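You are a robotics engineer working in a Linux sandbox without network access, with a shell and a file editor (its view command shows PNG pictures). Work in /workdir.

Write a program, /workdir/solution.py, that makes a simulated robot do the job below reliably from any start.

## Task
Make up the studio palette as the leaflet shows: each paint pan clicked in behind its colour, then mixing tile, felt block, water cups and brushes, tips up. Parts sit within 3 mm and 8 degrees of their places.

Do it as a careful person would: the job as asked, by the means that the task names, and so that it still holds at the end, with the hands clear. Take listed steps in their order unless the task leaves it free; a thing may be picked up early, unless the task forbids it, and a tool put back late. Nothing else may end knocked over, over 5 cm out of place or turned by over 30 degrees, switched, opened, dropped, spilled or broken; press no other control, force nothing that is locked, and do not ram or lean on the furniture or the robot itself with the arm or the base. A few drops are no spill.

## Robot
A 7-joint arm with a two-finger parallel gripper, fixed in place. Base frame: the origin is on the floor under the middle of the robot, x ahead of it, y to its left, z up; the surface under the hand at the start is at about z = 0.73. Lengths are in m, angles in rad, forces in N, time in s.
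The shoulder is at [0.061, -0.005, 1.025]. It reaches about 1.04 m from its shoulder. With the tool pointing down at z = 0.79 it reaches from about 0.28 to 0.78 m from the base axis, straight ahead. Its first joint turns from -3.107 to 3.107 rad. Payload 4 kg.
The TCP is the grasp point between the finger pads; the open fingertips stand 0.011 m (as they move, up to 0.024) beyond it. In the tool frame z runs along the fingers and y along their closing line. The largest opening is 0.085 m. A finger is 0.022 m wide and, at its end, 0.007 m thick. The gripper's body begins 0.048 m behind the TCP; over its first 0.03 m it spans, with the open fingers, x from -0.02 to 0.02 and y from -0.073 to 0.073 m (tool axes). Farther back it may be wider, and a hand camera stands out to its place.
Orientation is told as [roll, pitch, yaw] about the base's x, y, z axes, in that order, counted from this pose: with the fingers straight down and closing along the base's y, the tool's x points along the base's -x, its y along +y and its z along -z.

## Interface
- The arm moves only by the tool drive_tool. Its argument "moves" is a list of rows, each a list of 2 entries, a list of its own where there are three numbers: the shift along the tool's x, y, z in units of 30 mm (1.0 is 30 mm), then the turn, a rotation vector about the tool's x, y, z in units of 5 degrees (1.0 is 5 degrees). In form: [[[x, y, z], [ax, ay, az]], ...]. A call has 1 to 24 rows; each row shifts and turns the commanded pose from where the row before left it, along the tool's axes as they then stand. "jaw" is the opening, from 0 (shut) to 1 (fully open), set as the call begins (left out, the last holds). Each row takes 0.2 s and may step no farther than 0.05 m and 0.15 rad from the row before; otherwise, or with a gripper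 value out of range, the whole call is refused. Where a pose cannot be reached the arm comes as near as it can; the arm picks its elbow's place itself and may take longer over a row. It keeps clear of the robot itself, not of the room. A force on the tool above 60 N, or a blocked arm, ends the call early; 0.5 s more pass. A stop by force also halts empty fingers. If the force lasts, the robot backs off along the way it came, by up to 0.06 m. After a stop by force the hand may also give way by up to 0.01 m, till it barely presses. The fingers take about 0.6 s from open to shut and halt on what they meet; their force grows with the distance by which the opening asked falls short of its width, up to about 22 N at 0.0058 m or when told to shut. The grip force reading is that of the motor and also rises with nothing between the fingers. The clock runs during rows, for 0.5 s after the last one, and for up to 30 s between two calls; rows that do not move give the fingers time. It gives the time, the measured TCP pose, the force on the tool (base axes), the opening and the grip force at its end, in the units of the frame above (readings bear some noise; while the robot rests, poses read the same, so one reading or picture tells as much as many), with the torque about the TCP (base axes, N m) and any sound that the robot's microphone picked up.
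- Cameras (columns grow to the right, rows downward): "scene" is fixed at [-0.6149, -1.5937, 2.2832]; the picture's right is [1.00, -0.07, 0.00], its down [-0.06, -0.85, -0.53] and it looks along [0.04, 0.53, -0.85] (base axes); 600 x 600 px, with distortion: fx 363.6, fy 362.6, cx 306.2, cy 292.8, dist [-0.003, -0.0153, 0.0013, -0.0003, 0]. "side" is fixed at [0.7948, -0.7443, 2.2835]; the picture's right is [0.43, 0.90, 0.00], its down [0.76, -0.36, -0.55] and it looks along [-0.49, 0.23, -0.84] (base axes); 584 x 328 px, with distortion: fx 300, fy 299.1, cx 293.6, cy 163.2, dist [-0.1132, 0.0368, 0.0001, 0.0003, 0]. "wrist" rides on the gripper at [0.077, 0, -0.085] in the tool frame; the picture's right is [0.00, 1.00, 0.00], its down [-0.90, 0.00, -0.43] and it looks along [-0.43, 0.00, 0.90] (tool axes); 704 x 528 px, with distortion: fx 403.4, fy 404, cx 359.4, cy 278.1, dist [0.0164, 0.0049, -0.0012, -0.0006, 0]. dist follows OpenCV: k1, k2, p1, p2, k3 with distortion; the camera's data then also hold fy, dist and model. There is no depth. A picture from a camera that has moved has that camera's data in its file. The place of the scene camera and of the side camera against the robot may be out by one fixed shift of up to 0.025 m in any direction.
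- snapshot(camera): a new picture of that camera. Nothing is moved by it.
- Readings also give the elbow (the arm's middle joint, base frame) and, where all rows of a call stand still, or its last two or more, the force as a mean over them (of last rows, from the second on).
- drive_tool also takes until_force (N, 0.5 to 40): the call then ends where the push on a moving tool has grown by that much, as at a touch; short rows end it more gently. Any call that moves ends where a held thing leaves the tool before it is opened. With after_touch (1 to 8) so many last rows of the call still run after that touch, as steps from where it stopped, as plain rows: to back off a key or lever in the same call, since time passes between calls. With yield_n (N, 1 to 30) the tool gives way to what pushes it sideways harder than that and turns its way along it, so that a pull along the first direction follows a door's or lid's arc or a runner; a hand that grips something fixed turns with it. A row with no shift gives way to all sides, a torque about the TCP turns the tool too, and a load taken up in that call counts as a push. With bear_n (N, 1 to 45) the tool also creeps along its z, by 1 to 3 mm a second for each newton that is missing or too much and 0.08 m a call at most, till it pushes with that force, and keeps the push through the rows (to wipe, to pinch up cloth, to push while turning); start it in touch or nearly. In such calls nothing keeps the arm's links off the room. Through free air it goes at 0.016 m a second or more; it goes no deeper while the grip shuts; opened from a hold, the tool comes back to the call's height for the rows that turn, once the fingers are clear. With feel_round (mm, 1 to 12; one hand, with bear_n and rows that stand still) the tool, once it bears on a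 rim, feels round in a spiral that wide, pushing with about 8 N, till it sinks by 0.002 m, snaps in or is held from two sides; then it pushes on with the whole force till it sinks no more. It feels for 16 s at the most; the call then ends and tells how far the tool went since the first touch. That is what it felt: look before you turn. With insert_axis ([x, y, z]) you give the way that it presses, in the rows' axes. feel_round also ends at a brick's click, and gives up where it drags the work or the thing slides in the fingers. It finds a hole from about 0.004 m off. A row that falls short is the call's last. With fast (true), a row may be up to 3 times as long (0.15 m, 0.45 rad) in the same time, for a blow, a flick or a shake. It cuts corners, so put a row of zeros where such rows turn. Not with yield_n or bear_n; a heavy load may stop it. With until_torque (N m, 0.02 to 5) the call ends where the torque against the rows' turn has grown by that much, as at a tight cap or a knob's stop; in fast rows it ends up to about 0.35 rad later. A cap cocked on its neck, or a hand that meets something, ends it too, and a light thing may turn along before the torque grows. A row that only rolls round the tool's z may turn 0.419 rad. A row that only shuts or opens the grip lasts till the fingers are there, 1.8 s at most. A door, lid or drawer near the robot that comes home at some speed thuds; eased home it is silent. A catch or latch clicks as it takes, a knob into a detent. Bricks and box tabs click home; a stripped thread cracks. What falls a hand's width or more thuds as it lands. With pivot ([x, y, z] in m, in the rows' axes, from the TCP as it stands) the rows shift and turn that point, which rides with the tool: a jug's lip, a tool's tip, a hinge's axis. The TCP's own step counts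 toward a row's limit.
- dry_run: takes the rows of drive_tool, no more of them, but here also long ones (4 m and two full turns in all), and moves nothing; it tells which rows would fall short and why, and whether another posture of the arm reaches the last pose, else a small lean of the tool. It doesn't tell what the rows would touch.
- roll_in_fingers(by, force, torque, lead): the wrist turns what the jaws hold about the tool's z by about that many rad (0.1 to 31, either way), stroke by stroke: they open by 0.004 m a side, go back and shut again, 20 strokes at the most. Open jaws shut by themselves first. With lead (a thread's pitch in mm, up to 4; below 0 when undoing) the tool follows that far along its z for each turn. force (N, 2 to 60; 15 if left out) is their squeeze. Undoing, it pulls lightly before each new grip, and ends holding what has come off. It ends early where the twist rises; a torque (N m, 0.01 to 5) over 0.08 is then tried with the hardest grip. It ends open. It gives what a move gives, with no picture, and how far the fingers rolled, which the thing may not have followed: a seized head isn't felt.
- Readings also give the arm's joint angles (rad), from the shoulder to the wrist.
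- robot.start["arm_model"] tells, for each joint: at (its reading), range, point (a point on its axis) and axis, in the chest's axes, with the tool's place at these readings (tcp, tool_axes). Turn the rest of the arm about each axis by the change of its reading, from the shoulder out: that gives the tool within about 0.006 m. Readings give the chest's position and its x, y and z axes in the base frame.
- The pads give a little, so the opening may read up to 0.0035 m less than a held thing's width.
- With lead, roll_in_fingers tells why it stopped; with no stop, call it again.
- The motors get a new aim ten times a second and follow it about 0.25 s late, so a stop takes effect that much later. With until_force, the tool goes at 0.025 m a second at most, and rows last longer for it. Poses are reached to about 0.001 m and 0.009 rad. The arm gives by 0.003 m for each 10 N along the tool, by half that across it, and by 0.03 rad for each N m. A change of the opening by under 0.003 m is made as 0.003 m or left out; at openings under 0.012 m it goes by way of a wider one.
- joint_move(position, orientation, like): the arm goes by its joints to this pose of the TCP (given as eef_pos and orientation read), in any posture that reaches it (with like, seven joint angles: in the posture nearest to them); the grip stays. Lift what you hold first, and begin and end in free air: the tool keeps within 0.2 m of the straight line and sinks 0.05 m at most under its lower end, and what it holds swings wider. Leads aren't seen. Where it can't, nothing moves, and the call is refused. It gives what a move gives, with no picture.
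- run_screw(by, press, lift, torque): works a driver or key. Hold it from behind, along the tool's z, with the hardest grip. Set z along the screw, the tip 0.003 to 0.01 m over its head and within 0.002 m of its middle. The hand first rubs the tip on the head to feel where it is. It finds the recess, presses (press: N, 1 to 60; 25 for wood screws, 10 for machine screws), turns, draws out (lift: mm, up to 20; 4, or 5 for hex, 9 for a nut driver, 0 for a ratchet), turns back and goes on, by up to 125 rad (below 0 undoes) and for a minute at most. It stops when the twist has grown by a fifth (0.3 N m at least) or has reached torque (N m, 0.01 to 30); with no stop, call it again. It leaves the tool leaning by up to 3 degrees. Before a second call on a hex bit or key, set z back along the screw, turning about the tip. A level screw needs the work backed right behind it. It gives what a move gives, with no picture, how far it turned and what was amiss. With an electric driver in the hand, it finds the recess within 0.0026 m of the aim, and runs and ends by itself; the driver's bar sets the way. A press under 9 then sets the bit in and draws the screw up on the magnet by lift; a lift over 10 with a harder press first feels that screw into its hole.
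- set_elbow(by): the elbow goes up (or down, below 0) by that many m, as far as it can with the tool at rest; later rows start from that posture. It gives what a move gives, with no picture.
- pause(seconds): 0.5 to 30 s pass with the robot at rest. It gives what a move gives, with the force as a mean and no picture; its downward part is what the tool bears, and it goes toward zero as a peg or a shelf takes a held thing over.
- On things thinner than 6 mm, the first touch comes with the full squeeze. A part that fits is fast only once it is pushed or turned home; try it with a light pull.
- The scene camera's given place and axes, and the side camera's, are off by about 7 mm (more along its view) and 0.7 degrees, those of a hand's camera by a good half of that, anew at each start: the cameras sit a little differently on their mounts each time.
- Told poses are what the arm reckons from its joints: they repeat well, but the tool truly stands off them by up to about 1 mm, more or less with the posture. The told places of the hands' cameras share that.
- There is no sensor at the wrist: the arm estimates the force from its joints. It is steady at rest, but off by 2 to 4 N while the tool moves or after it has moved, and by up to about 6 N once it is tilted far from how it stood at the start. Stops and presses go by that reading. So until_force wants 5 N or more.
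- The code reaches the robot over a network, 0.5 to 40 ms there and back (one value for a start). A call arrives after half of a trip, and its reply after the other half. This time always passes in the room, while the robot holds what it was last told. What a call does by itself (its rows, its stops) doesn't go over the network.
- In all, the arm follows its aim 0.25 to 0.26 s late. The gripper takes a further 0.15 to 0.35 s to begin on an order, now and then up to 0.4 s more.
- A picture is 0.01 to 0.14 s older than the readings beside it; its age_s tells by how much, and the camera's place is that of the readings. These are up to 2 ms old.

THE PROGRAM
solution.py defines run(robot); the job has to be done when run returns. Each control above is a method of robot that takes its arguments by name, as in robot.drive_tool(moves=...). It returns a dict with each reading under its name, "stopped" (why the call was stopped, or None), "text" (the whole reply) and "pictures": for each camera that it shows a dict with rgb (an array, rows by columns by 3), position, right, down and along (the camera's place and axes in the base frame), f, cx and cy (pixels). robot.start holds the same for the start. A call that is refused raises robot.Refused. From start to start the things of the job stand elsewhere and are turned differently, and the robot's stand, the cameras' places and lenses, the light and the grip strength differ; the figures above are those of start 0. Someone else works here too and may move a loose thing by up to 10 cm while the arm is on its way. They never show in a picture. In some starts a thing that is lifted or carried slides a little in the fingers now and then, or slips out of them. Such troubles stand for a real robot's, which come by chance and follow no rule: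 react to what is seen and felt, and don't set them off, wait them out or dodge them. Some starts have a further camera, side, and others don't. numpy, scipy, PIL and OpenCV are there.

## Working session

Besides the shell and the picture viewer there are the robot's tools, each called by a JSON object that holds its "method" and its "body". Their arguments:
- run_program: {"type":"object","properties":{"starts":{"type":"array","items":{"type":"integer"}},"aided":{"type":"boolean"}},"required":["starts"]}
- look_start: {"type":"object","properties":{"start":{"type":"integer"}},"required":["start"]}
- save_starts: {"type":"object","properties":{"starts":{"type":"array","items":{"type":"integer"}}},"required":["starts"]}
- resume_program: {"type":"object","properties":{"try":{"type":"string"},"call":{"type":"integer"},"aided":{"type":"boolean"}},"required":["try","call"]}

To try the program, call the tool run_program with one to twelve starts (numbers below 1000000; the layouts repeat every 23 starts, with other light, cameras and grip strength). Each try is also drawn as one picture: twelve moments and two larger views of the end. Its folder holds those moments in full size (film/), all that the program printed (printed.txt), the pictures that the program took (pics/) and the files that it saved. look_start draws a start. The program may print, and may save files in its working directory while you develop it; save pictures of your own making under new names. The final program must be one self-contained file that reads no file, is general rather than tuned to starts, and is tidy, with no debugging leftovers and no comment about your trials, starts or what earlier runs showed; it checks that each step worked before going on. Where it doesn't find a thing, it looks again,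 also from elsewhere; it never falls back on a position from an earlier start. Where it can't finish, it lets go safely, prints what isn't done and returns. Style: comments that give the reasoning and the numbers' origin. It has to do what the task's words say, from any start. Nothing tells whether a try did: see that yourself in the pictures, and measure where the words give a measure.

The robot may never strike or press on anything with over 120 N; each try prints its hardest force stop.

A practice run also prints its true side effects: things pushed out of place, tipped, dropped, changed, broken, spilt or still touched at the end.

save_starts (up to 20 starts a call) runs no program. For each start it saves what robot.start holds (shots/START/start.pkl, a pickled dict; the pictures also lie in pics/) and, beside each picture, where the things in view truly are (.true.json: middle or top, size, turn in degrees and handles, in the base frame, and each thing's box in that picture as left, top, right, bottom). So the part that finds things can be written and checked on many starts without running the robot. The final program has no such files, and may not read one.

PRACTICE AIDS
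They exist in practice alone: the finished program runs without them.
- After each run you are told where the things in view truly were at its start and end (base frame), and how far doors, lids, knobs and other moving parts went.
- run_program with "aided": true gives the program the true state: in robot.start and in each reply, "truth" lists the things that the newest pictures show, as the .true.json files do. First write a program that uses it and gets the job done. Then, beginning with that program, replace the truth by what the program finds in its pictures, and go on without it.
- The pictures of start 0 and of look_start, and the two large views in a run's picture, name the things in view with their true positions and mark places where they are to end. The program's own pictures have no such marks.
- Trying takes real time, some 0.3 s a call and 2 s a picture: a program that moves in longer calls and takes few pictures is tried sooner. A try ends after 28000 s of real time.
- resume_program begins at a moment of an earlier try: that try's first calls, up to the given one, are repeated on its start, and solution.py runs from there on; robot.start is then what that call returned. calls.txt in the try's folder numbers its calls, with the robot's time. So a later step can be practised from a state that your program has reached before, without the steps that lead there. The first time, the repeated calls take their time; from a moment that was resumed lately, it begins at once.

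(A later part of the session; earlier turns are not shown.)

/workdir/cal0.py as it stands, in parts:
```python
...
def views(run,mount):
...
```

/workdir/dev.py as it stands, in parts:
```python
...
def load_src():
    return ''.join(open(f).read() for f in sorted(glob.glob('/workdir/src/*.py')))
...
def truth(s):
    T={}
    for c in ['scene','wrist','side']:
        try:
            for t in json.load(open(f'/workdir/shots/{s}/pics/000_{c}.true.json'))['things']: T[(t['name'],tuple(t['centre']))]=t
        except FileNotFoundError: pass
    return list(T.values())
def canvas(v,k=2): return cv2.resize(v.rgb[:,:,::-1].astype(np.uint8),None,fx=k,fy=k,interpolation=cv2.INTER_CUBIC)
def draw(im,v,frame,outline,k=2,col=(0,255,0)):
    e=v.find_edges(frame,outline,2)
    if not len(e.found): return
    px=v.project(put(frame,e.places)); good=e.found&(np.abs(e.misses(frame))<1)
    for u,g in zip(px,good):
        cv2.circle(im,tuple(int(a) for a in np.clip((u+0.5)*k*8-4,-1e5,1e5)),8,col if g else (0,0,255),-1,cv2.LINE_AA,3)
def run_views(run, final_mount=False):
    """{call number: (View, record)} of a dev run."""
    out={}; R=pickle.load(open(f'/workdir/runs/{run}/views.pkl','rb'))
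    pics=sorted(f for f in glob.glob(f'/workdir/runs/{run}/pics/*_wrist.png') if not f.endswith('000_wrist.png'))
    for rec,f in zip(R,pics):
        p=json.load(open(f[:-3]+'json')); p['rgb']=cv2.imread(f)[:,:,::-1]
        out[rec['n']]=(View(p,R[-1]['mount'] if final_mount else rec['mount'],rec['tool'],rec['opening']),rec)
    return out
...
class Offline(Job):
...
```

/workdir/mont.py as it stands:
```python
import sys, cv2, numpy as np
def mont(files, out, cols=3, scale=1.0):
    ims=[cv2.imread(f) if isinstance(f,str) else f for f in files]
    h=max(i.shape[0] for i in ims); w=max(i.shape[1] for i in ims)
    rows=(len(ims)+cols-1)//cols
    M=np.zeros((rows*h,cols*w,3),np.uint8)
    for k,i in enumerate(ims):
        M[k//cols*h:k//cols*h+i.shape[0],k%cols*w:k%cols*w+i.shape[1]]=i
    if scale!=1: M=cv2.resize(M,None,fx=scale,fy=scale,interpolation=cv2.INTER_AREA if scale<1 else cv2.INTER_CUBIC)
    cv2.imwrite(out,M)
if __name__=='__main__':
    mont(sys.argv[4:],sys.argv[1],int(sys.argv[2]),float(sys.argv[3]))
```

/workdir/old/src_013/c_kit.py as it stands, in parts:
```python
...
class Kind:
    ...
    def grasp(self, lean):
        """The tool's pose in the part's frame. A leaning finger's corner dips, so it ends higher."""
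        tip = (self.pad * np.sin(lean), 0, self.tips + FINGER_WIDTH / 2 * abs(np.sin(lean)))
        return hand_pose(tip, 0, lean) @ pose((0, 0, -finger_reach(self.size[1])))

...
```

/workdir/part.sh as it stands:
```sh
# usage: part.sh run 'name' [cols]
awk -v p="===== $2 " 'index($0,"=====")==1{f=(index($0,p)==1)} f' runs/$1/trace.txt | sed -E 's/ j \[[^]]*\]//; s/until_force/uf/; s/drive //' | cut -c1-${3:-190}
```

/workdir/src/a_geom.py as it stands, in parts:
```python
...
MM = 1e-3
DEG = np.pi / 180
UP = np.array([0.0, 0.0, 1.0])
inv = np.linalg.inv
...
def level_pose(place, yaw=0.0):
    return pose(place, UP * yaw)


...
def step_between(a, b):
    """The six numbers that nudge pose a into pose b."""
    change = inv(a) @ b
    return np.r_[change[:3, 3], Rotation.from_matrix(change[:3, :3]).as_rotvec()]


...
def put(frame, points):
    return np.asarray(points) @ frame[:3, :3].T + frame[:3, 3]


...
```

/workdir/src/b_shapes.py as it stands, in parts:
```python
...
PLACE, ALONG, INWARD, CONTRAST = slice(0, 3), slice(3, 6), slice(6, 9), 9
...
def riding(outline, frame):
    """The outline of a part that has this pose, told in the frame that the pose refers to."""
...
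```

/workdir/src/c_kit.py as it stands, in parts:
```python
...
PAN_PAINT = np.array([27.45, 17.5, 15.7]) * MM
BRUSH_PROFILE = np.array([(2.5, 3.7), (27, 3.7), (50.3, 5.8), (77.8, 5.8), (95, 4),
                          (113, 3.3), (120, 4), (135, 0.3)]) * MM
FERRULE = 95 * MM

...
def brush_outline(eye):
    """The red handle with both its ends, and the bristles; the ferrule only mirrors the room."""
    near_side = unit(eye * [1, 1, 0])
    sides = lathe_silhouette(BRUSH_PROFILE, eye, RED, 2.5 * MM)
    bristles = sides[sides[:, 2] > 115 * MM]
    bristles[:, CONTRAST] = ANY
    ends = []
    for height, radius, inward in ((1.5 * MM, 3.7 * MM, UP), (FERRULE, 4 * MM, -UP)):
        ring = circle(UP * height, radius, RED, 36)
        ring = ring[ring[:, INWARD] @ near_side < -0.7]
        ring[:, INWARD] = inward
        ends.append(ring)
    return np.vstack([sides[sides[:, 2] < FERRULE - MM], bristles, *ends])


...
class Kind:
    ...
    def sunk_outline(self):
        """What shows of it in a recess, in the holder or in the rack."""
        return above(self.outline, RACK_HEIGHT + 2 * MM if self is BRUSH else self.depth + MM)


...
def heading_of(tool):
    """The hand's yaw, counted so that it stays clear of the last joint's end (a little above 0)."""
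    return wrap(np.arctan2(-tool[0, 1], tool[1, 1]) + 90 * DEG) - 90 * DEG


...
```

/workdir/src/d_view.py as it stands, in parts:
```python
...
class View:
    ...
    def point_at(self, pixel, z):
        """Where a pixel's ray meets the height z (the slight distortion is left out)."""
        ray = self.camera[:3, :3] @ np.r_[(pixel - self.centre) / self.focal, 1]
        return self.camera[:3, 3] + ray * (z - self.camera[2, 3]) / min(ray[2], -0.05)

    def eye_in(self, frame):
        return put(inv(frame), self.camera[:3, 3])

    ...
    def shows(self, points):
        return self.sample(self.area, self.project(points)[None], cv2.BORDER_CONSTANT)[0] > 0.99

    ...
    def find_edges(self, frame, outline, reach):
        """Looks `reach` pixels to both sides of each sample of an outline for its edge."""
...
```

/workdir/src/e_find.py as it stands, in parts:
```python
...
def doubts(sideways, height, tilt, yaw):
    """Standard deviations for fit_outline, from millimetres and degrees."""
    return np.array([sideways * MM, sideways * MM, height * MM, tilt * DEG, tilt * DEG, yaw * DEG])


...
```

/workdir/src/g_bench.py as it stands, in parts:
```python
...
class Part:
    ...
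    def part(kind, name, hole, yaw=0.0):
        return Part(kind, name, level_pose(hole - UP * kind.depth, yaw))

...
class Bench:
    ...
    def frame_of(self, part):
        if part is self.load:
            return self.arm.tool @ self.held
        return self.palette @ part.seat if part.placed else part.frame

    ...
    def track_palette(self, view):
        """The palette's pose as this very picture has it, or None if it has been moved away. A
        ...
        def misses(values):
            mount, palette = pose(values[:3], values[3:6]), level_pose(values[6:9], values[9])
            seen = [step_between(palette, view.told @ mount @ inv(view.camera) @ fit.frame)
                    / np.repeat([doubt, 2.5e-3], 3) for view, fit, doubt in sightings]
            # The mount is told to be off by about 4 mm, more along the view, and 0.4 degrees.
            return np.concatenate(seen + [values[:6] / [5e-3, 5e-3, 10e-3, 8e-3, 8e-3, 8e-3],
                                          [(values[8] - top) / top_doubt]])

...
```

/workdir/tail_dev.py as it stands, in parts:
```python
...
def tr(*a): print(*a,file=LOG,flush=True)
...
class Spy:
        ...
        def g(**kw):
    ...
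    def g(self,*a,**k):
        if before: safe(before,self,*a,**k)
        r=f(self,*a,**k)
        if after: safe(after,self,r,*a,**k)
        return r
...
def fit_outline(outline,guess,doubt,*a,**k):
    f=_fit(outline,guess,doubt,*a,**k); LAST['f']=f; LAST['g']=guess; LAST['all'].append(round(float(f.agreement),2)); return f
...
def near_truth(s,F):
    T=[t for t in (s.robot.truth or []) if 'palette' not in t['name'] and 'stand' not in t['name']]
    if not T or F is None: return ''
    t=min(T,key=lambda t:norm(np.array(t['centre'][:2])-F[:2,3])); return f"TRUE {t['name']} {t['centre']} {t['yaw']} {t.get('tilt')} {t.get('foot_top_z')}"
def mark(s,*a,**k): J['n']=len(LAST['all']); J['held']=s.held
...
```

```bash
cd /workdir; for s in 21; do sh part.sh 017_start$s 'brush 2' 175 | grep -vE "PICTURE|^track|^TROUBLE|plan" | sed -E 's/TRUE mop brush/T/; s/ w [0-9.]+ [0-9.]+//' | head -75; done
```

```text
===== brush 2 real
  #41 t104.6 7 {'jaw': 0.28} [703.1, -240.8, 939.8] [0.1, -31.7, -40.2] F [0.1, 0.9, -0.3] 
  #42 t105.5 2 {} [702.6, -240.7, 927.8] [0.2, -31.8, -40.2] F [1.2, -1.4, 0.5] 
locate ([701.9, -239.4, 738.9], -40.2, 0.2) moved [-1.5, 0.2, 0.3, 1.0, 1.5, 2.5] [1.0, 0.98, 1.0] T [0.703, -0.24, 0.805] -90.0 0 [0.738, 0.873]
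  #44 t110.5 22 {'uf': 8} [702.2, -239.9, 825.6] [0.1, -31.8, -40.1] F [1.3, 0.2, 1.0] 
  #45 t111.6 1 {'jaw': 0.0} [702.2, -239.9, 825.7] [0.1, -31.8, -40.1] F [1.2, 0.1, 0.9] 
  #47 t113.8 8 {} [702.2, -239.4, 916.5] [0.1, -31.8, -40.2] F [1.1, 0.1, -1.5] 
  #48 t116.1 9 {} [583.5, -30.9, 915.9] [0.2, -31.9, -43.3] F [1.4, 0.1, -2.2] 
  #49 t117.4 4 {} [583.9, -31.2, 885.9] [0.2, -31.9, -43.2] F [2.2, -0.1, 0.0] 
see_load [-0.0, 0.1, -0.1, 7.1, -14.1, 0.1] [0.91, 0.94, 0.8, 0.79] T [0.584, -0.032, 0.866] -93.0 1 [0.798, 0.933]
  #51 t119.3 6 {'uf': 8} [585.2, -30.9, 861.8] [-0.3, -31.0, -43.0] F [0.0, 1.3, -0.2] 
  #52 t124.5 24 {'uf': 6} [585.8, -31.1, 837.7] [-0.2, -31.2, -43.1] F [1.9, 0.7, -0.7] stopped in row 24: touch
contact foot rel seat [-0.08, 0.78, 0.25]
contact foot rel seat [-0.08, 0.78, 0.25]
  #54 t125.3 1 {} [585.7, -31.5, 837.7] [-0.3, -31.3, -43.1] F [1.9, 0.4, -1.1] 
  #55 t126.5 1 {'jaw': 0.16} [585.7, -31.5, 837.7] [-0.3, -31.3, -43.1] F [1.9, 0.5, -1.3] 
  #56 t127.6 1 {'jaw': 0.28} [585.7, -31.5, 837.7] [-0.3, -31.3, -43.1] F [1.9, 0.5, -1.2] 
  #59 t129.5 6 {} [585.7, -31.3, 940.3] [-0.2, -31.3, -43.1] F [2.4, -0.2, -0.8] 
seated True brush 2 ag 0.98 iv 1.00 off [1.6, 1.9] turn 0.4 T [0.584, -0.031, 0.817] -93.0 0 [0.75, 0.885]
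===== brush 2 real
  #62 t130.9 3 {'jaw': 0.28} [583.4, -30.6, 941.0] [-0.1, -31.7, -43.2] F [2.0, 0.0, -0.7] 
locate ([582.9, -29.9, 750.9], -43.3, 0.2) moved [0.6, 0.2, -0.7, 0.5, -2.2, -0.7] [1.0, 0.97, 1.0] T [0.584, -0.031, 0.817] -93.0 0 [0.75, 0.885]
  #64 t136.0 22 {'uf': 8} [584.3, -30.9, 835.5] [-0.2, -31.7, -43.2] F [-0.2, -0.1, 0.8] 
  #65 t137.1 1 {'jaw': 0.0} [584.2, -30.9, 835.6] [-0.2, -31.7, -43.2] F [-0.2, 0.3, 0.7] 
  #67 t138.7 5 {} [583.8, -30.8, 882.7] [-0.2, -31.7, -43.1] F [1.7, -0.1, 0.0] 
  #68 t139.8 3 {} [585.8, -32.1, 883.0] [-0.2, -31.7, -43.2] F [1.3, 0.7, 0.3] 
see_load [0.2, 0.3, -0.2, 4.3, -16.8, 0.1] [0.9, 0.92, 0.77, 0.78] T [0.585, -0.032, 0.865] -93.0 0 [0.797, 0.932]
  #70 t141.6 6 {'uf': 8} [586.5, -33.0, 859.6] [-0.4, -31.2, -43.0] F [1.4, 0.9, -0.1] 
  #71 t143.2 24 {'uf': 6} [586.6, -32.4, 857.4] [-0.4, -31.2, -43.0] F [2.2, 0.3, 0.4] stopped in row 5: touch
contact foot rel seat [0.42, 0.96, 21.96]
  #72 t161.7 2 {'bear_n': 9, 'feel_round': 3} [587.8, -34.4, 833.8] [0.0, -30.8, -44.0] F [2.6, 2.8, 4.4] 
  #74 t163.3 1 {'jaw': 0.28} [587.7, -34.4, 833.8] [-0.1, -30.7, -43.9] F [1.1, 1.0, -0.8] 
  #77 t165.1 6 {} [586.7, -36.0, 936.0] [-0.6, -30.9, -43.1] F [0.5, -1.4, -1.6] 
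  #78 t166.2 3 {'jaw': 0.28} [583.9, -30.1, 939.6] [0.5, -32.1, -43.7] F [1.2, -0.6, -0.1] 
seated False brush 2 ag 1.00 iv 1.00 off [2.1, 3.3] turn 4.5 T [0.587, -0.034, 0.817] -87.0 5 [0.75, 0.885]
===== brush 2 real
  #81 t167.7 2 {} [584.1, -30.0, 944.0] [0.5, -32.1, -43.7] F [0.3, -0.2, -1.8] 
  #82 t169.6 7 {'jaw': 0.28} [586.5, -33.0, 943.7] [-2.9, -28.2, -71.5] F [2.0, 1.0, 0.1] 
locate ([582.4, -27.3, 754.1], -73.8, 4.7) moved [-0.7, 1.4, 0.8, -1.6, 2.1, -10.8] [1.0, 1.0, 1.0, 0.29, 0.23, 0.24, 0.12, 0.22, 0.09] T [0.587, -0.034, 0.817] -
  #84 t174.7 22 {'uf': 8} [587.2, -32.4, 837.2] [-3.0, -28.2, -72.0] F [1.9, -1.2, 1.1] 
  #85 t175.8 1 {'jaw': 0.0} [587.3, -32.6, 838.2] [-2.9, -28.2, -72.0] F [1.2, -0.1, 0.3] 
  #87 t177.2 4 {} [587.3, -31.9, 882.1] [-3.0, -28.2, -72.0] F [1.2, 0.4, -1.9] 
  #88 t179.1 7 {} [584.6, -29.7, 882.3] [-0.4, -32.1, -43.1] F [1.2, 0.6, -0.9] 
see_load [1.7, 0.2, -1.9, 9.3, -47.7, 0.4] [0.82, 0.82, 0.81, 0.8, 0.8, 0.43, 0.42, 0.94, 0.94, 0.79, 0.73, 0.56, 0.55, 0.64, 0.78, 0.78, 0.78, 0.42, 0.37] T [0.5
  #90 t181.3 6 {'uf': 8} [587.1, -31.7, 860.5] [-0.5, -29.5, -42.7] F [1.9, 1.1, 0.5] 
  #91 t182.9 24 {'uf': 6} [587.2, -31.6, 860.0] [-0.5, -29.5, -42.7] F [1.7, 0.2, 0.5] stopped in row 5: touch
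contact foot rel seat [-0.8, 0.69, 23.19]
  #92 t201.4 2 {'bear_n': 9, 'feel_round': 3} [588.0, -33.4, 836.7] [-0.3, -29.0, -42.7] F [-3.4, 4.9, 5.8] 
  #94 t202.3 1 {} [588.0, -33.4, 836.7] [-0.6, -29.1, -42.7] F [-2.1, 3.7, 4.2] 
  #95 t203.9 1 {'jaw': 0.28} [587.7, -33.6, 836.8] [-0.3, -29.2, -42.9] F [1.3, -0.3, -2.3] 
  #98 t205.7 6 {} [588.2, -35.1, 937.2] [-0.8, -29.3, -42.6] F [0.9, 2.0, -1.1] 
  #99 t206.8 3 {'jaw': 0.28} [584.6, -30.5, 939.8] [0.1, -32.2, -43.5] F [1.1, -0.5, 0.9] 
seated True brush 2 ag 0.99 iv 1.00 off [2.2, 2.1] turn 0.2 T [0.584, -0.03, 0.817] -58.0 0 [0.75, 0.885]
===== brush 2 real
  #102 t208.3 3 {'jaw': 0.28} [582.0, -29.8, 941.3] [-0.1, -31.8, -43.4] F [0.6, -0.1, 0.5] 
locate ([582.9, -29.3, 750.9], -42.9, 0.2) moved [0.9, 0.3, -0.9, 0.4, 0.8, 6.4] [1.0, 0.96, 1.0] T [0.584, -0.03, 0.817] -58.0 0 [0.75, 0.885]
  #104 t213.5 23 {'uf': 8} [583.0, -29.6, 835.1] [-0.1, -31.8, -42.9] F [1.9, -0.9, 0.8] 
  #105 t215.0 1 {'jaw': 0.0} [582.9, -29.6, 835.2] [-0.1, -31.8, -42.9] F [1.9, -0.9, 0.9] 
  #107 t216.7 5 {} [583.6, -30.0, 882.1] [-0.1, -31.8, -42.9] F [-0.4, -0.2, -2.2] 
see_load [0.1, -0.0, 0.1, 4.6, -13.1, 0.1] [0.86, 0.9, 0.65, 0.74] T [0.584, -0.031, 0.865] -58.0 0 [0.797, 0.932]
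  #109 t218.5 6 {'uf': 8} [585.0, -31.0, 858.6] [-0.4, -31.3, -42.9] F [0.3, 0.0, 0.3] 
  #110 t223.1 23 {'uf': 6} [584.8, -30.5, 835.0] [-0.3, -31.2, -43.3] F [0.8, 1.4, 1.8] stopped in row 20: touch
contact foot rel seat [-0.2, -0.07, 0.29]
contact foot rel seat [-0.2, -0.07, 0.29]
  #112 t223.8 1 {} [584.8, -30.5, 835.0] [-0.3, -31.2, -43.3] F [0.7, 1.5, 1.7] 
  #113 t225.1 1 {'jaw': 0.16} [584.8, -30.6, 835.0] [-0.3, -31.2, -43.3] F [0.5, 1.4, 1.4] 
  #114 t226.0 1 {'jaw': 0.28} [584.8, -30.5, 835.0] [-0.3, -31.2, -43.3] F [0.6, 1.6, 1.3] 
  #117 t227.8 6 {} [584.7, -30.2, 940.3] [-0.3, -31.2, -43.3] F [1.2, 1.3, -1.1] 
seated True brush 2 ag 0.99 iv 1.00 off [1.1, 2.1] turn 0.4 T [0.585, -0.031, 0.817] -59.0 0 [0.75, 0.885]
===== brush 2 real
  #120 t229.4 3 {'jaw': 0.28} [584.0, -29.8, 941.6] [-0.1, -31.7, -43.5] F [0.8, 1.0, -1.2] 
locate ([583.7, -30.0, 750.9], -43.8, 0.2) moved [1.1, -0.0, -1.0, 0.2, -3.5, -7.4] [1.0, 0.97, 1.0] T [0.585, -0.031, 0.817] -59.0 0 [0.75, 0.885]
  #122 t234.6 23 {'uf': 8} [584.9, -30.4, 835.2] [-0.1, -31.7, -43.4] F [1.4, -1.4, 0.9] 
  #123 t235.7 1 {'jaw': 0.0} [584.7, -30.4, 835.7] [-0.1, -31.7, -43.4] F [1.4, -0.1, -0.5] 
  #125 t237.3 5 {} [583.7, -30.7, 882.9] [-0.1, -31.7, -43.5] F [0.5, -0.3, -1.6] 
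```

```bash
cd /workdir; cat > t22.py <<'EOF'
from dev import *
import os
C=[]
for run in sorted(glob.glob('runs/01[457]_start*')):
    run=run[5:]; R=pickle.load(open(f'runs/{run}/views.pkl','rb')); seen=set(); V=None
    for i,rec in enumerate(R):
        if rec['load'] and 'brush' in rec['load'] and rec['load'] not in seen:
            seen.add(rec['load']); V=V or run_views(run); v,_=V[rec['n']]
            C.append((run,v,rec))
    del V
ims=[]; W={}; E=[]; P=[]
for run,v,rec in C:
    j=Offline(rec); g=j.frame_of(j.load)
    pads=level_pose(UP*j.grasp.tips[2,3],heading_of(j.grasp.tips)); o=riding(brush_outline,inv(pads)); G=g@pads
    f=fit_outline(o,G,np.array([0.05e-3,1e-3,0.05e-3,0.02,1e-4,1e-4]),v)
    l=fit_outline(o,G,np.array([5e-3,1e-3,3e-3,0.01,0.1,0.01]),v)
    F=f.frame@inv(pads); e=v.find_edges(F,brush_outline,3); m=e.misses(F)
    rows=brush_outline(v.eye_in(F)); rows=rows[v.shows(put(F,rows[:,PLACE]))]
    isend=np.abs(rows[:,INWARD][:,2])>0.9
    for r,mm,ok,en in zip(rows,m,e.found,isend):
        if ok: W.setdefault(('end' if en else 'side',round(r[2]*1e3/5)*5),[]).append(mm)
    P.append(step_between(G,l.frame)*1e3); print(run,rec['load'],round(f.agreement,2),round(l.agreement,2),P[-1].round(1))
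    if len(ims)<2: im=canvas(v,2); draw(im,v,F,brush_outline); ims.append(im[300:,450:950])
for k in sorted(W): print(k,len(W[k]),np.median(W[k]).round(2),np.std(W[k]).round(2))
cv2.imwrite('v/a.png',np.hstack(ims))
EOF
timeout 550 python t22.py
```

```text
014_start15 brush 1 0.84 0.96 [ -2.6  -0.7   1.1   6.3 -39.5   0.2]
014_start15 brush 2 0.88 0.94 [ -2.6  -0.4   1.    9.1 -36.1   0.6]
014_start6 brush 1 0.73 0.91 [ -2.5   0.    0.6 -12.2 -40.9  -0.2]
014_start6 brush 2 0.74 0.88 [ -2.9  -0.1   0.9  -5.8 -45.1  -0. ]
015_start11 brush 1 0.73 0.92 [ -3.8  -1.    0.7   2.1 -44.    0. ]
015_start11 brush 2 0.8 0.93 [ -3.2  -0.6   1.    1.8 -46.    0.1]
015_start13 brush 1 0.87 0.92 [ -1.9   0.2   0.4  -6.  -28.    0.3]
015_start13 brush 2 0.79 0.92 [ -1.6   0.3   0.5 -11.1 -32.1   0. ]
015_start14 brush 1 0.84 0.94 [ -3.    0.1   0.8  -6.8 -41.8  -0. ]
015_start14 brush 2 0.87 0.94 [ -3.5   0.7   1.1   2.7 -45.3   0.2]
015_start16 brush 1 0.72 0.85 [ -2.8   0.4   1.3  -7.9 -39.4  -0. ]
015_start16 brush 2 0.84 0.9 [ -3.4   0.9   1.   -7.3 -36.9  -0.2]
015_start17 brush 1 0.9 0.97 [ -2.5  -0.4   0.6  -1.  -27.5   0.1]
015_start17 brush 2 0.94 0.96 [ -2.4  -0.4   0.8   0.6 -21.7   0. ]
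015_start18 brush 1 0.75 0.9 [ -2.6   0.7   0.4  -5.3 -25.2   0. ]
015_start18 brush 2 0.85 0.92 [ -2.    0.6   0.5 -16.5 -25.9  -0. ]
015_start19 brush 1 0.84 0.93 [ -3.4   0.1   1.3   4.8 -43.3   0.3]
015_start19 brush 2 0.88 0.95 [ -3.7   0.    1.3   5.7 -44.    0.2]
015_start20 brush 1 0.8 0.94 [ -2.6   0.1   0.4  -2.2 -35.3   0.1]
015_start21 brush 1 0.81 0.95 [ -3.8  -0.3   1.2   6.7 -49.2   0.2]
015_start21 brush 2 0.76 0.93 [ -3.6  -0.4   0.8  -1.  -40.2   0.1]
015_start5 brush 1 0.79 0.94 [ -3.8   0.2   0.8   7.7 -48.4   0.3]
015_start5 brush 2 0.79 0.92 [ -3.3  -0.2   1.2   3.2 -47.5   0.1]
015_start9 brush 1 0.7 0.86 [ -2.6   0.3   1.4  -5.4 -35.9  -0.1]
015_start9 brush 2 0.87 0.93 [ -3.    0.1   1.1  -2.5 -37.5   0.2]
017_start16 brush 1 0.7 0.9 [ -1.6   0.5   1.2  -9.8 -23.8   0. ]
017_start16 brush 2 0.89 0.92 [ -2.6   0.8   0.6  -4.9 -28.8  -0. ]
017_start17 brush 1 0.82 0.98 [ -1.8  -0.1   0.9  -0.6 -41.5   0.2]
017_start17 brush 2 0.87 0.96 [ -2.4  -0.5   0.6  -3.7 -20.5   0.1]
017_start18 brush 1 0.83 0.9 [ 0.4  0.5 -0.5 -5.8 -6.5  0.6]
017_start18 brush 2 0.85 0.94 [ -2.3   0.4   0.5 -14.4 -26.4  -0.1]
017_start21 brush 1 0.75 0.94 [ -3.3  -0.2   0.5   5.8 -40.3   0.3]
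017_start21 brush 2 0.77 0.94 [ -3.2  -0.4   0.7   8.3 -40.    0.3]
017_start22 brush 1 0.93 0.95 [ -2.2  -0.1   0.9  -2.8 -24.9   0.2]
017_start22 brush 2 0.91 0.92 [ -3.4  -0.2   1.2   5.4 -32.9   0.2]
017_start5 brush 1 0.78 0.9 [ -2.2   0.    0.9   0.4 -36.7   0.2]
017_start5 brush 2 0.79 0.92 [ -3.2   0.1   1.5   0.7 -35.4   0.1]
('end', 0) 333 -0.5 0.88
('end', 95) 241 -0.49 1.09
('side', 0) 74 0.38 0.31
('side', 5) 74 0.38 0.27
('side', 10) 222 0.39 0.23
('side', 15) 148 0.49 0.22
('side', 20) 148 0.51 0.19
('side', 25) 74 0.54 0.21
('side', 30) 222 0.39 0.22
('side', 35) 74 0.38 0.18
('side', 40) 222 0.41 0.23
('side', 45) 74 0.43 0.23
('side', 50) 148 0.33 0.23
('side', 55) 148 0.31 0.24
('side', 60) 126 0.26 0.29
('side', 90) 20 -0.65 1.08
('side', 120) 25 -0.1 0.67
```

View /workdir/v/a.png

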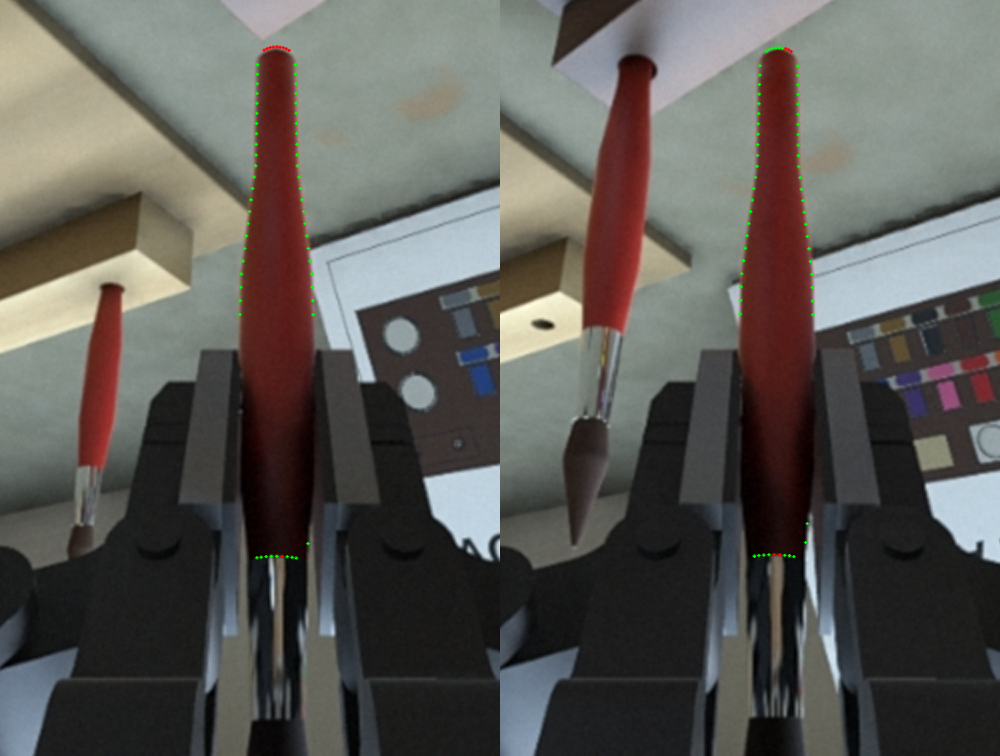

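```bash
cd /workdir; cat > t23.py <<'EOF'
import dev
from dev import *
C=[];S=[]
for run in sorted(glob.glob('runs/01[45]_start*'))+['runs/017_start22']:
    run=run[5:]; V=list(run_views(run).values()); seen=set()
    for i,(v,rec) in enumerate(V):
        if rec['load']=='brush 1' and not seen:
            seen.add(1); C.append((v,rec,V[i-1],V[i+1 if run[:3]!='017' else i+3]))
    del V
pickle.dump(C,open('/tmp/C.pkl','wb'))
EOF
timeout 550 python t23.py; cat > t24.py <<'EOF'
import dev,sys
from dev import *
C=pickle.load(open('/tmp/C.pkl','rb'))
src=load_src()
def build(dr,dr2,h0,h1):
    s=src.replace('(2.5, 3.7), (27, 3.7), (50.3, 5.8), (77.8, 5.8), (95, 4)',f'(2.5, {3.7+dr}), (27, {3.7+dr}), (50.3, {5.8+dr2}), (77.8, {5.8+dr2}), ({h1}, {4+dr2})').replace('FERRULE = 95',f'FERRULE = {h1}').replace('(1.5 * MM, 3.7 * MM, UP)',f'({h0} * MM, 3.7 * MM, UP)')
    g={}; exec(s,g); return g
def ev(*p):
    g=build(*p); A=[];B=[];D=[]
    for v,rec,(v0,r0),(v2,r2) in C:
        j=Offline(rec); part=j.load
        # rack view: free height
        k=g['BRUSH']; F=part.frame
        f=fit_outline(k.sunk_outline(),F,doubts(5,5,0.2,3),v0,reach=3); D.append(step_between(F,f.frame)[[0,2]]*1e3)
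        f0=fit_outline(k.sunk_outline(),F,doubts(5,0.05,0.05,3),v0,reach=3)
        G0=j.frame_of(part)@inv(F)@f0.frame
        pads=level_pose(UP*j.grasp.tips[2,3],heading_of(j.grasp.tips)); o=riding(g['brush_outline'],inv(pads)); G=G0@pads
        l=fit_outline(o,G,np.array([5e-3,1e-3,3e-3,0.01,0.1,0.01]),v); A.append(np.r_[step_between(G,l.frame)[[0,2,4]]*1e3,l.agreement])
        j=Offline(r2); P=j.track_palette(v2); seat=level_pose(put(P,j.parts[-2].seat[:3,3]),heading_of(v2.tool))
        f=fit_outline(k.sunk_outline(),seat,doubts(2.5,2.5,3,5),v2); B.append(step_between(seat,f.frame)[[0,2,4]]*1e3)
    print(p,'hand',np.mean(A,0).round(2),np.std(A,0).round(1),'rack',np.mean(D,0).round(1),np.std(D,0).round(1),'seat',np.mean(B,0).round(1),np.std(B,0).round(1))
for p in eval(sys.argv[1]): ev(*p)
EOF
timeout 550 python t24.py "[(0,0,1.5,95),(.15,.1,1.5,95),(.15,.1,1.9,95),(.15,.1,1.9,94.7),(.17,.12,1.8,95.3)]"
```

```text
Traceback (most recent call last):
  File "/workdir/t24.py", line 22, in <module>
    for p in eval(sys.argv[1]): ev(*p)
                                ~~^^^^
  File "/workdir/t24.py", line 14, in ev
    f=fit_outline(k.sunk_outline(),F,doubts(5,5,0.2,3),v0,reach=3); D.append(step_between(F,f.frame)[[0,2]]*1e3)
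  File "core", line 572, in fit_outline
  File "core", line 54, in nudged
ValueError: matmul: Input operand 0 does not have enough dimensions (has 0, gufunc core with signature (n?,k),(k,m?)->(n?,m?) requires 1)
```

```bash
cd /workdir; sed -i "s/^C=pickle.load(open('\/tmp\/C.pkl','rb'))/C=pickle.load(open('\/tmp\/C.pkl','rb'))[:-1]/" t24.py; timeout 550 python t24.py "[(0,0,1.5,95),(.15,.1,1.5,95),(.15,.1,1.9,95),(.15,.1,1.9,94.7),(.17,.12,1.8,95.3)]"
```

```text
(0, 0, 1.5, 95) hand [ -2.91   0.83 -38.47   0.92] [0.6 0.4 7.4 0. ] rack [-1.1  1.4] [0.5 0.6] seat [-1.8  3.  -4.6] [0.9 0.8 5.8]
(0.15, 0.1, 1.5, 95) hand [-0.4  -0.04 -9.91  0.93] [0.7 0.4 9.2 0. ] rack [-0.2  0.4] [0.5 0.7] seat [-0.8  2.  -5.7] [0.9 0.9 5.7]
(0.15, 0.1, 1.9, 95) hand [-0.14 -0.18 -1.83  0.93] [0.7 0.4 9.2 0. ] rack [-0.2  0.4] [0.5 0.7] seat [-0.8  2.  -5.7] [0.9 0.9 5.7]
(0.15, 0.1, 1.9, 94.7) hand [-0.44  0.1   1.14  0.93] [0.7 0.4 9.6 0. ] rack [-0.   0.4] [0.5 0.6] seat [-0.8  1.8 -1.9] [0.9 0.9 5.8]
(0.17, 0.12, 1.8, 95.3) hand [ 0.53 -0.58 -1.66  0.93] [0.7 0.4 8.8 0. ] rack [-0.1  0.1] [0.6 0.7] seat [-0.7  2.  -9.1] [0.9 0.9 5.6]
```

```bash
cd /workdir; cat > t25.py <<'EOF'
from dev import *
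for s in range(23):
    T=truth(s); st=[t for t in T if 'stand' in t['name']]; br=[t for t in T if t['name']=='mop brush']; tr=[t for t in T if 'tray' in t['name']]
    if st and len(br)==2:
        F=level_pose(st[0]['centre'],st[0]['yaw']*DEG); print(s,st[0]['size'],put(inv(F),np.mean([b['centre'] for b in br],0)).round(4)[:2],tr and (tr[0]['size'],tr[0]['foot_top_z']))
B=list(run_views('015_start19').items()); v=[v for n,(v,_) in B if 311<n<323][-1]
print(v.point_at(np.array([235.,526]),.73),v.point_at(np.array([690.,463]),.73), [v.point_at(np.array(p,float),.738).round(4) for p in((430,132),(700,88))])
A=list(run_views('015_start20').items()); v,rec=[x for n,x in A if 394<n<403][-2]
print([put(inv(rec['rack']),v.point_at(np.array(p,float),.7385)).round(4) for p in((202,208),(548,168),(255,395))])
EOF
timeout 500 python t25.py
```

```text
[0.16593566 0.05085034 0.73      ] [ 0.14664255 -0.39401475  0.73      ] [array([ 0.4946, -0.2113,  0.738 ]), array([ 0.4791, -0.3664,  0.738 ])]
[array([-8.520e-02, -2.055e-01, -1.000e-04]), array([-0.0855,  0.0315, -0.0001]), array([ 8.380e-02, -2.068e-01, -1.000e-04])]
```

```bash
cd /workdir && ls && wc -l src/* && cat build.py && cat tail_dev.py && cat ed.py
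```

```text
R.pkl
R18.pkl
build.py
cal0.py
colours.pkl
dev.py
digest.py
e1.py
ed.py
exp_base.py
exp_brush.py
exp_finger.py
exp_rim.py
fit2.py
fitgeo.py
fitpan.py
geo.py
m0.npy
mont.py
old
part.sh
pics
runs
sf1.py
sf2.py
sf3.py
sf4.py
sf5.py
shapefit.py
shots
solution.py
src
start0
t1.py
t10.py
t11.py
t12.py
t13.py
t14.py
t15.py
t16.py
t17.py
t18.out
t18.py
t19.py
t2.py
t20.py
t21.py
t22.py
t23.py
t24.py
t25.py
t3.py
t4.py
t5.py
t6.py
t7.py
t8.py
t9.py
tail_dev.py
tail_survey.py
v
   99 src/a_geom.py
   93 src/b_shapes.py
  250 src/c_kit.py
  182 src/d_view.py
   89 src/e_find.py
  116 src/f_arm.py
  389 src/g_bench.py
  358 src/h_job.py
 1576 total
import sys,glob
s=''.join(open(f).read() for f in sorted(glob.glob('/workdir/src/*.py')))
for t in sys.argv[1:]: s+='\n\n'+open(t).read()
open('/workdir/solution.py','w').write(s.rstrip()+'\n')
# ---- development hooks
import pickle, time, traceback
LOG=open('trace.txt','w'); VIEWS=[]; T0=time.time(); J={}
def tr(*a): print(*a,file=LOG,flush=True)
def r1(x,k=1e3,d=1): return np.round(np.asarray(x,float)*k,d).tolist()
class Spy:
    def __init__(s,r): s._r=r; s.n=0; s.start=r.start; s.Refused=r.Refused; s.truth=r.start.get('truth'); s.t=0
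    def __getattr__(s,name):
        f=getattr(s._r,name)
        def g(**kw):
            s.n+=1; r=f(**kw)
            if name=='snapshot': s.truth=r.get('truth'); return r
            if name=='dry_run':
                if 'short' in r['text']: tr(f'  #{s.n} dry',r['text'][:160].replace('\n',' '))
                return r
            s.t=r['time_s']; heard=[l for l in r['text'].split('\n') if 'heard' in l]
            tr(f"  #{s.n} t{r['time_s']} {name[:5]} {len(kw.get('moves',[]))}",{k:(round(v,2) if isinstance(v,float) else v) for k,v in kw.items() if k in('jaw','until_force','bear_n','feel_round')},r1(r['eef_pos']),r1(r['orientation'],1/DEG),'F',r['ft_force'],'w',r1(r['grip_width']),r['gripper_force'],'j',r1([r['joint angles'][i] for i in (2,3,5,6)],1,2),(r['stopped'] or '').replace('the force on the tool changed by as much as was asked','touch').split('; the commanded')[0][:120],*heard,*[l for l in r['text'].split('\n') if 'reach' in l])
            return r
        return g
def safe(f,*a,**k):
    try: f(*a,**k)
    except Exception: tr('HOOKFAIL',traceback.format_exc()[-300:])
def hook(cls,name,before=None,after=None):
    f=getattr(cls,name)
    def g(self,*a,**k):
        if before: safe(before,self,*a,**k)
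        r=f(self,*a,**k)
        if after: safe(after,self,r,*a,**k)
        return r
    setattr(cls,name,g)
def fr(F): return None if F is None else (r1(F[:3,3]),r1(yaw_of(F),1/DEG),r1(tilt_of(F),1/DEG))
_fit=fit_outline
LAST={'all':[]}
def fit_outline(outline,guess,doubt,*a,**k):
    f=_fit(outline,guess,doubt,*a,**k); LAST['f']=f; LAST['g']=guess; LAST['all'].append(round(float(f.agreement),2)); return f
def lastfit():
    if 'f' not in LAST: return ''
    f=LAST['f']; return f"d={r1(step_between(LAST['g'],f.frame))} ag {f.agreement:.2f} iv {f.in_view:.2f}"
def on_look(s,v):
    VIEWS.append(dict(n=s.robot.n,tool=v.tool,opening=s.arm.opening,mount=s.mount,palette=s.palette,desk=s.desk,rack=s.rack,load=s.load and s.load.name,held=s.held,grasp=s.grasp and (s.grasp.tips,s.grasp.width),truth=s.robot.truth,parts=[(p.frame,p.lost,p.placed,p.tone) for p in s.parts]))
    tr(f'  #{s.robot.n} PICTURE')
def near_truth(s,F):
    T=[t for t in (s.robot.truth or []) if 'palette' not in t['name'] and 'stand' not in t['name']]
    if not T or F is None: return ''
    t=min(T,key=lambda t:norm(np.array(t['centre'][:2])-F[:2,3])); return f"TRUE {t['name']} {t['centre']} {t['yaw']} {t.get('tilt')} {t.get('foot_top_z')}"
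def mark(s,*a,**k): J['n']=len(LAST['all']); J['held']=s.held
def since(): return LAST['all'][J['n']:]
hook(Bench,'look',after=on_look)
hook(Bench,'spot_palette',after=lambda s,f,v:tr('spot_palette',fr(f.frame),round(f.agreement,2),round(f.in_view,2)))
hook(Bench,'solve_mount',after=lambda s,r,S,top,d:tr('mount',r,r1(step_between(np.eye(4),s.mount)),'top',r1(top),fr(s.palette),[r1(step_between(s.palette,v.told@s.mount@inv(v.camera)@f.frame)) for v,f,_ in S if f.frame is not None]))
hook(Bench,'track_palette',before=mark,after=lambda s,r,v:tr('track',r is not None,since(),fr(r)))
def on_survey_b(s,*a): J['lost']=[p for p in s.parts if p.lost]; tr('survey for',len(J['lost']))
hook(Bench,'survey',before=on_survey_b,after=lambda s,r,*a:[tr('part',p.name,'LOST' if p.lost else 'ok',fr(p.frame),near_truth(s,p.frame)) for p in J['lost']])
hook(Bench,'find_fallen',before=mark,after=lambda s,r,p,v:tr('fallen',p.name,p.lost,fr(p.frame),sorted(since())[::-1][:6],near_truth(s,p.frame)))
hook(Job,'put_in',before=lambda s,p:tr('=====',p.name,f'real {time.time()-T0:.0f}s'))
hook(Job,'inspect',before=lambda s:tr('===== inspect real'),after=lambda s,r:tr('doubtful',[p.name for p in s.parts if not p.placed]))
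hook(Job,'turn_over',before=lambda s,p:tr('turn_over',p.name,fr(p.frame)))
hook(Job,'plan',after=lambda s,r,p,g:tr('plan',r and ('lean',r1(np.pi-tilt_of(r[0].tips),1/DEG),'w',r1(r[0].width),'turn',r1(yaw_of(r[1].turn),1/DEG),r1(r[1].opening),r1(r[1].cost,1))))
hook(Job,'locate',before=mark,after=lambda s,r,v,p,g:tr('locate',fr(r),'moved',r1(step_between(g,r)),since(),near_truth(s,r)))
hook(Job,'see_load',before=mark,after=lambda s,r,*a:tr('see_load',r1(step_between(J['held'],s.held)),since(),near_truth(s,s.frame_of(s.load))))
def on_seated(s,r,v,p,seat):
    f,h=r; off=put(f.frame,p.kind.middle())-put(seat,p.kind.middle())
    tr('seated',h,p.name,f'ag {f.agreement:.2f} iv {f.in_view:.2f} off',r1([norm(off[:2]),off[2]]),'turn',r1(norm(step_between(seat,f.frame)[3:]),1/DEG),near_truth(s,seat))
hook(Job,'fit_seated',after=on_seated)
def on_check(s):
    if s.load and s.palette is not None and s.on_palette(s.frame_of(s.load)[:3,3]) and s.arm.stopped:
        tr('contact foot rel seat',r1(put(inv(s.palette),s.frame_of(s.load)[:3,3])-s.load.seat[:3,3],1e3,2))
hook(Bench,'check_load',before=on_check)
_ti=Trouble.__init__
def ti(s,m): _ti(s,m); tr('TROUBLE',m,lastfit(),LAST['all'][-16:])
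Trouble.__init__=ti
_run=run
def run(robot):
    try: _run(Spy(robot))
    finally:
        pickle.dump(VIEWS,open('views.pkl','wb')); tr(f'end real {time.time()-T0:.0f}s'); LOG.close()
def sub(f,a,b):
    f='/workdir/'+f; s=open(f).read(); assert s.count(a)==1,(f,a,s.count(a)); open(f,'w').write(s.replace(a,b))
def span(f,a,b,new):
    f='/workdir/'+f; s=open(f).read(); i=s.index(a); j=s.index(b,i); open(f,'w').write(s[:i]+new+s[j:])
```

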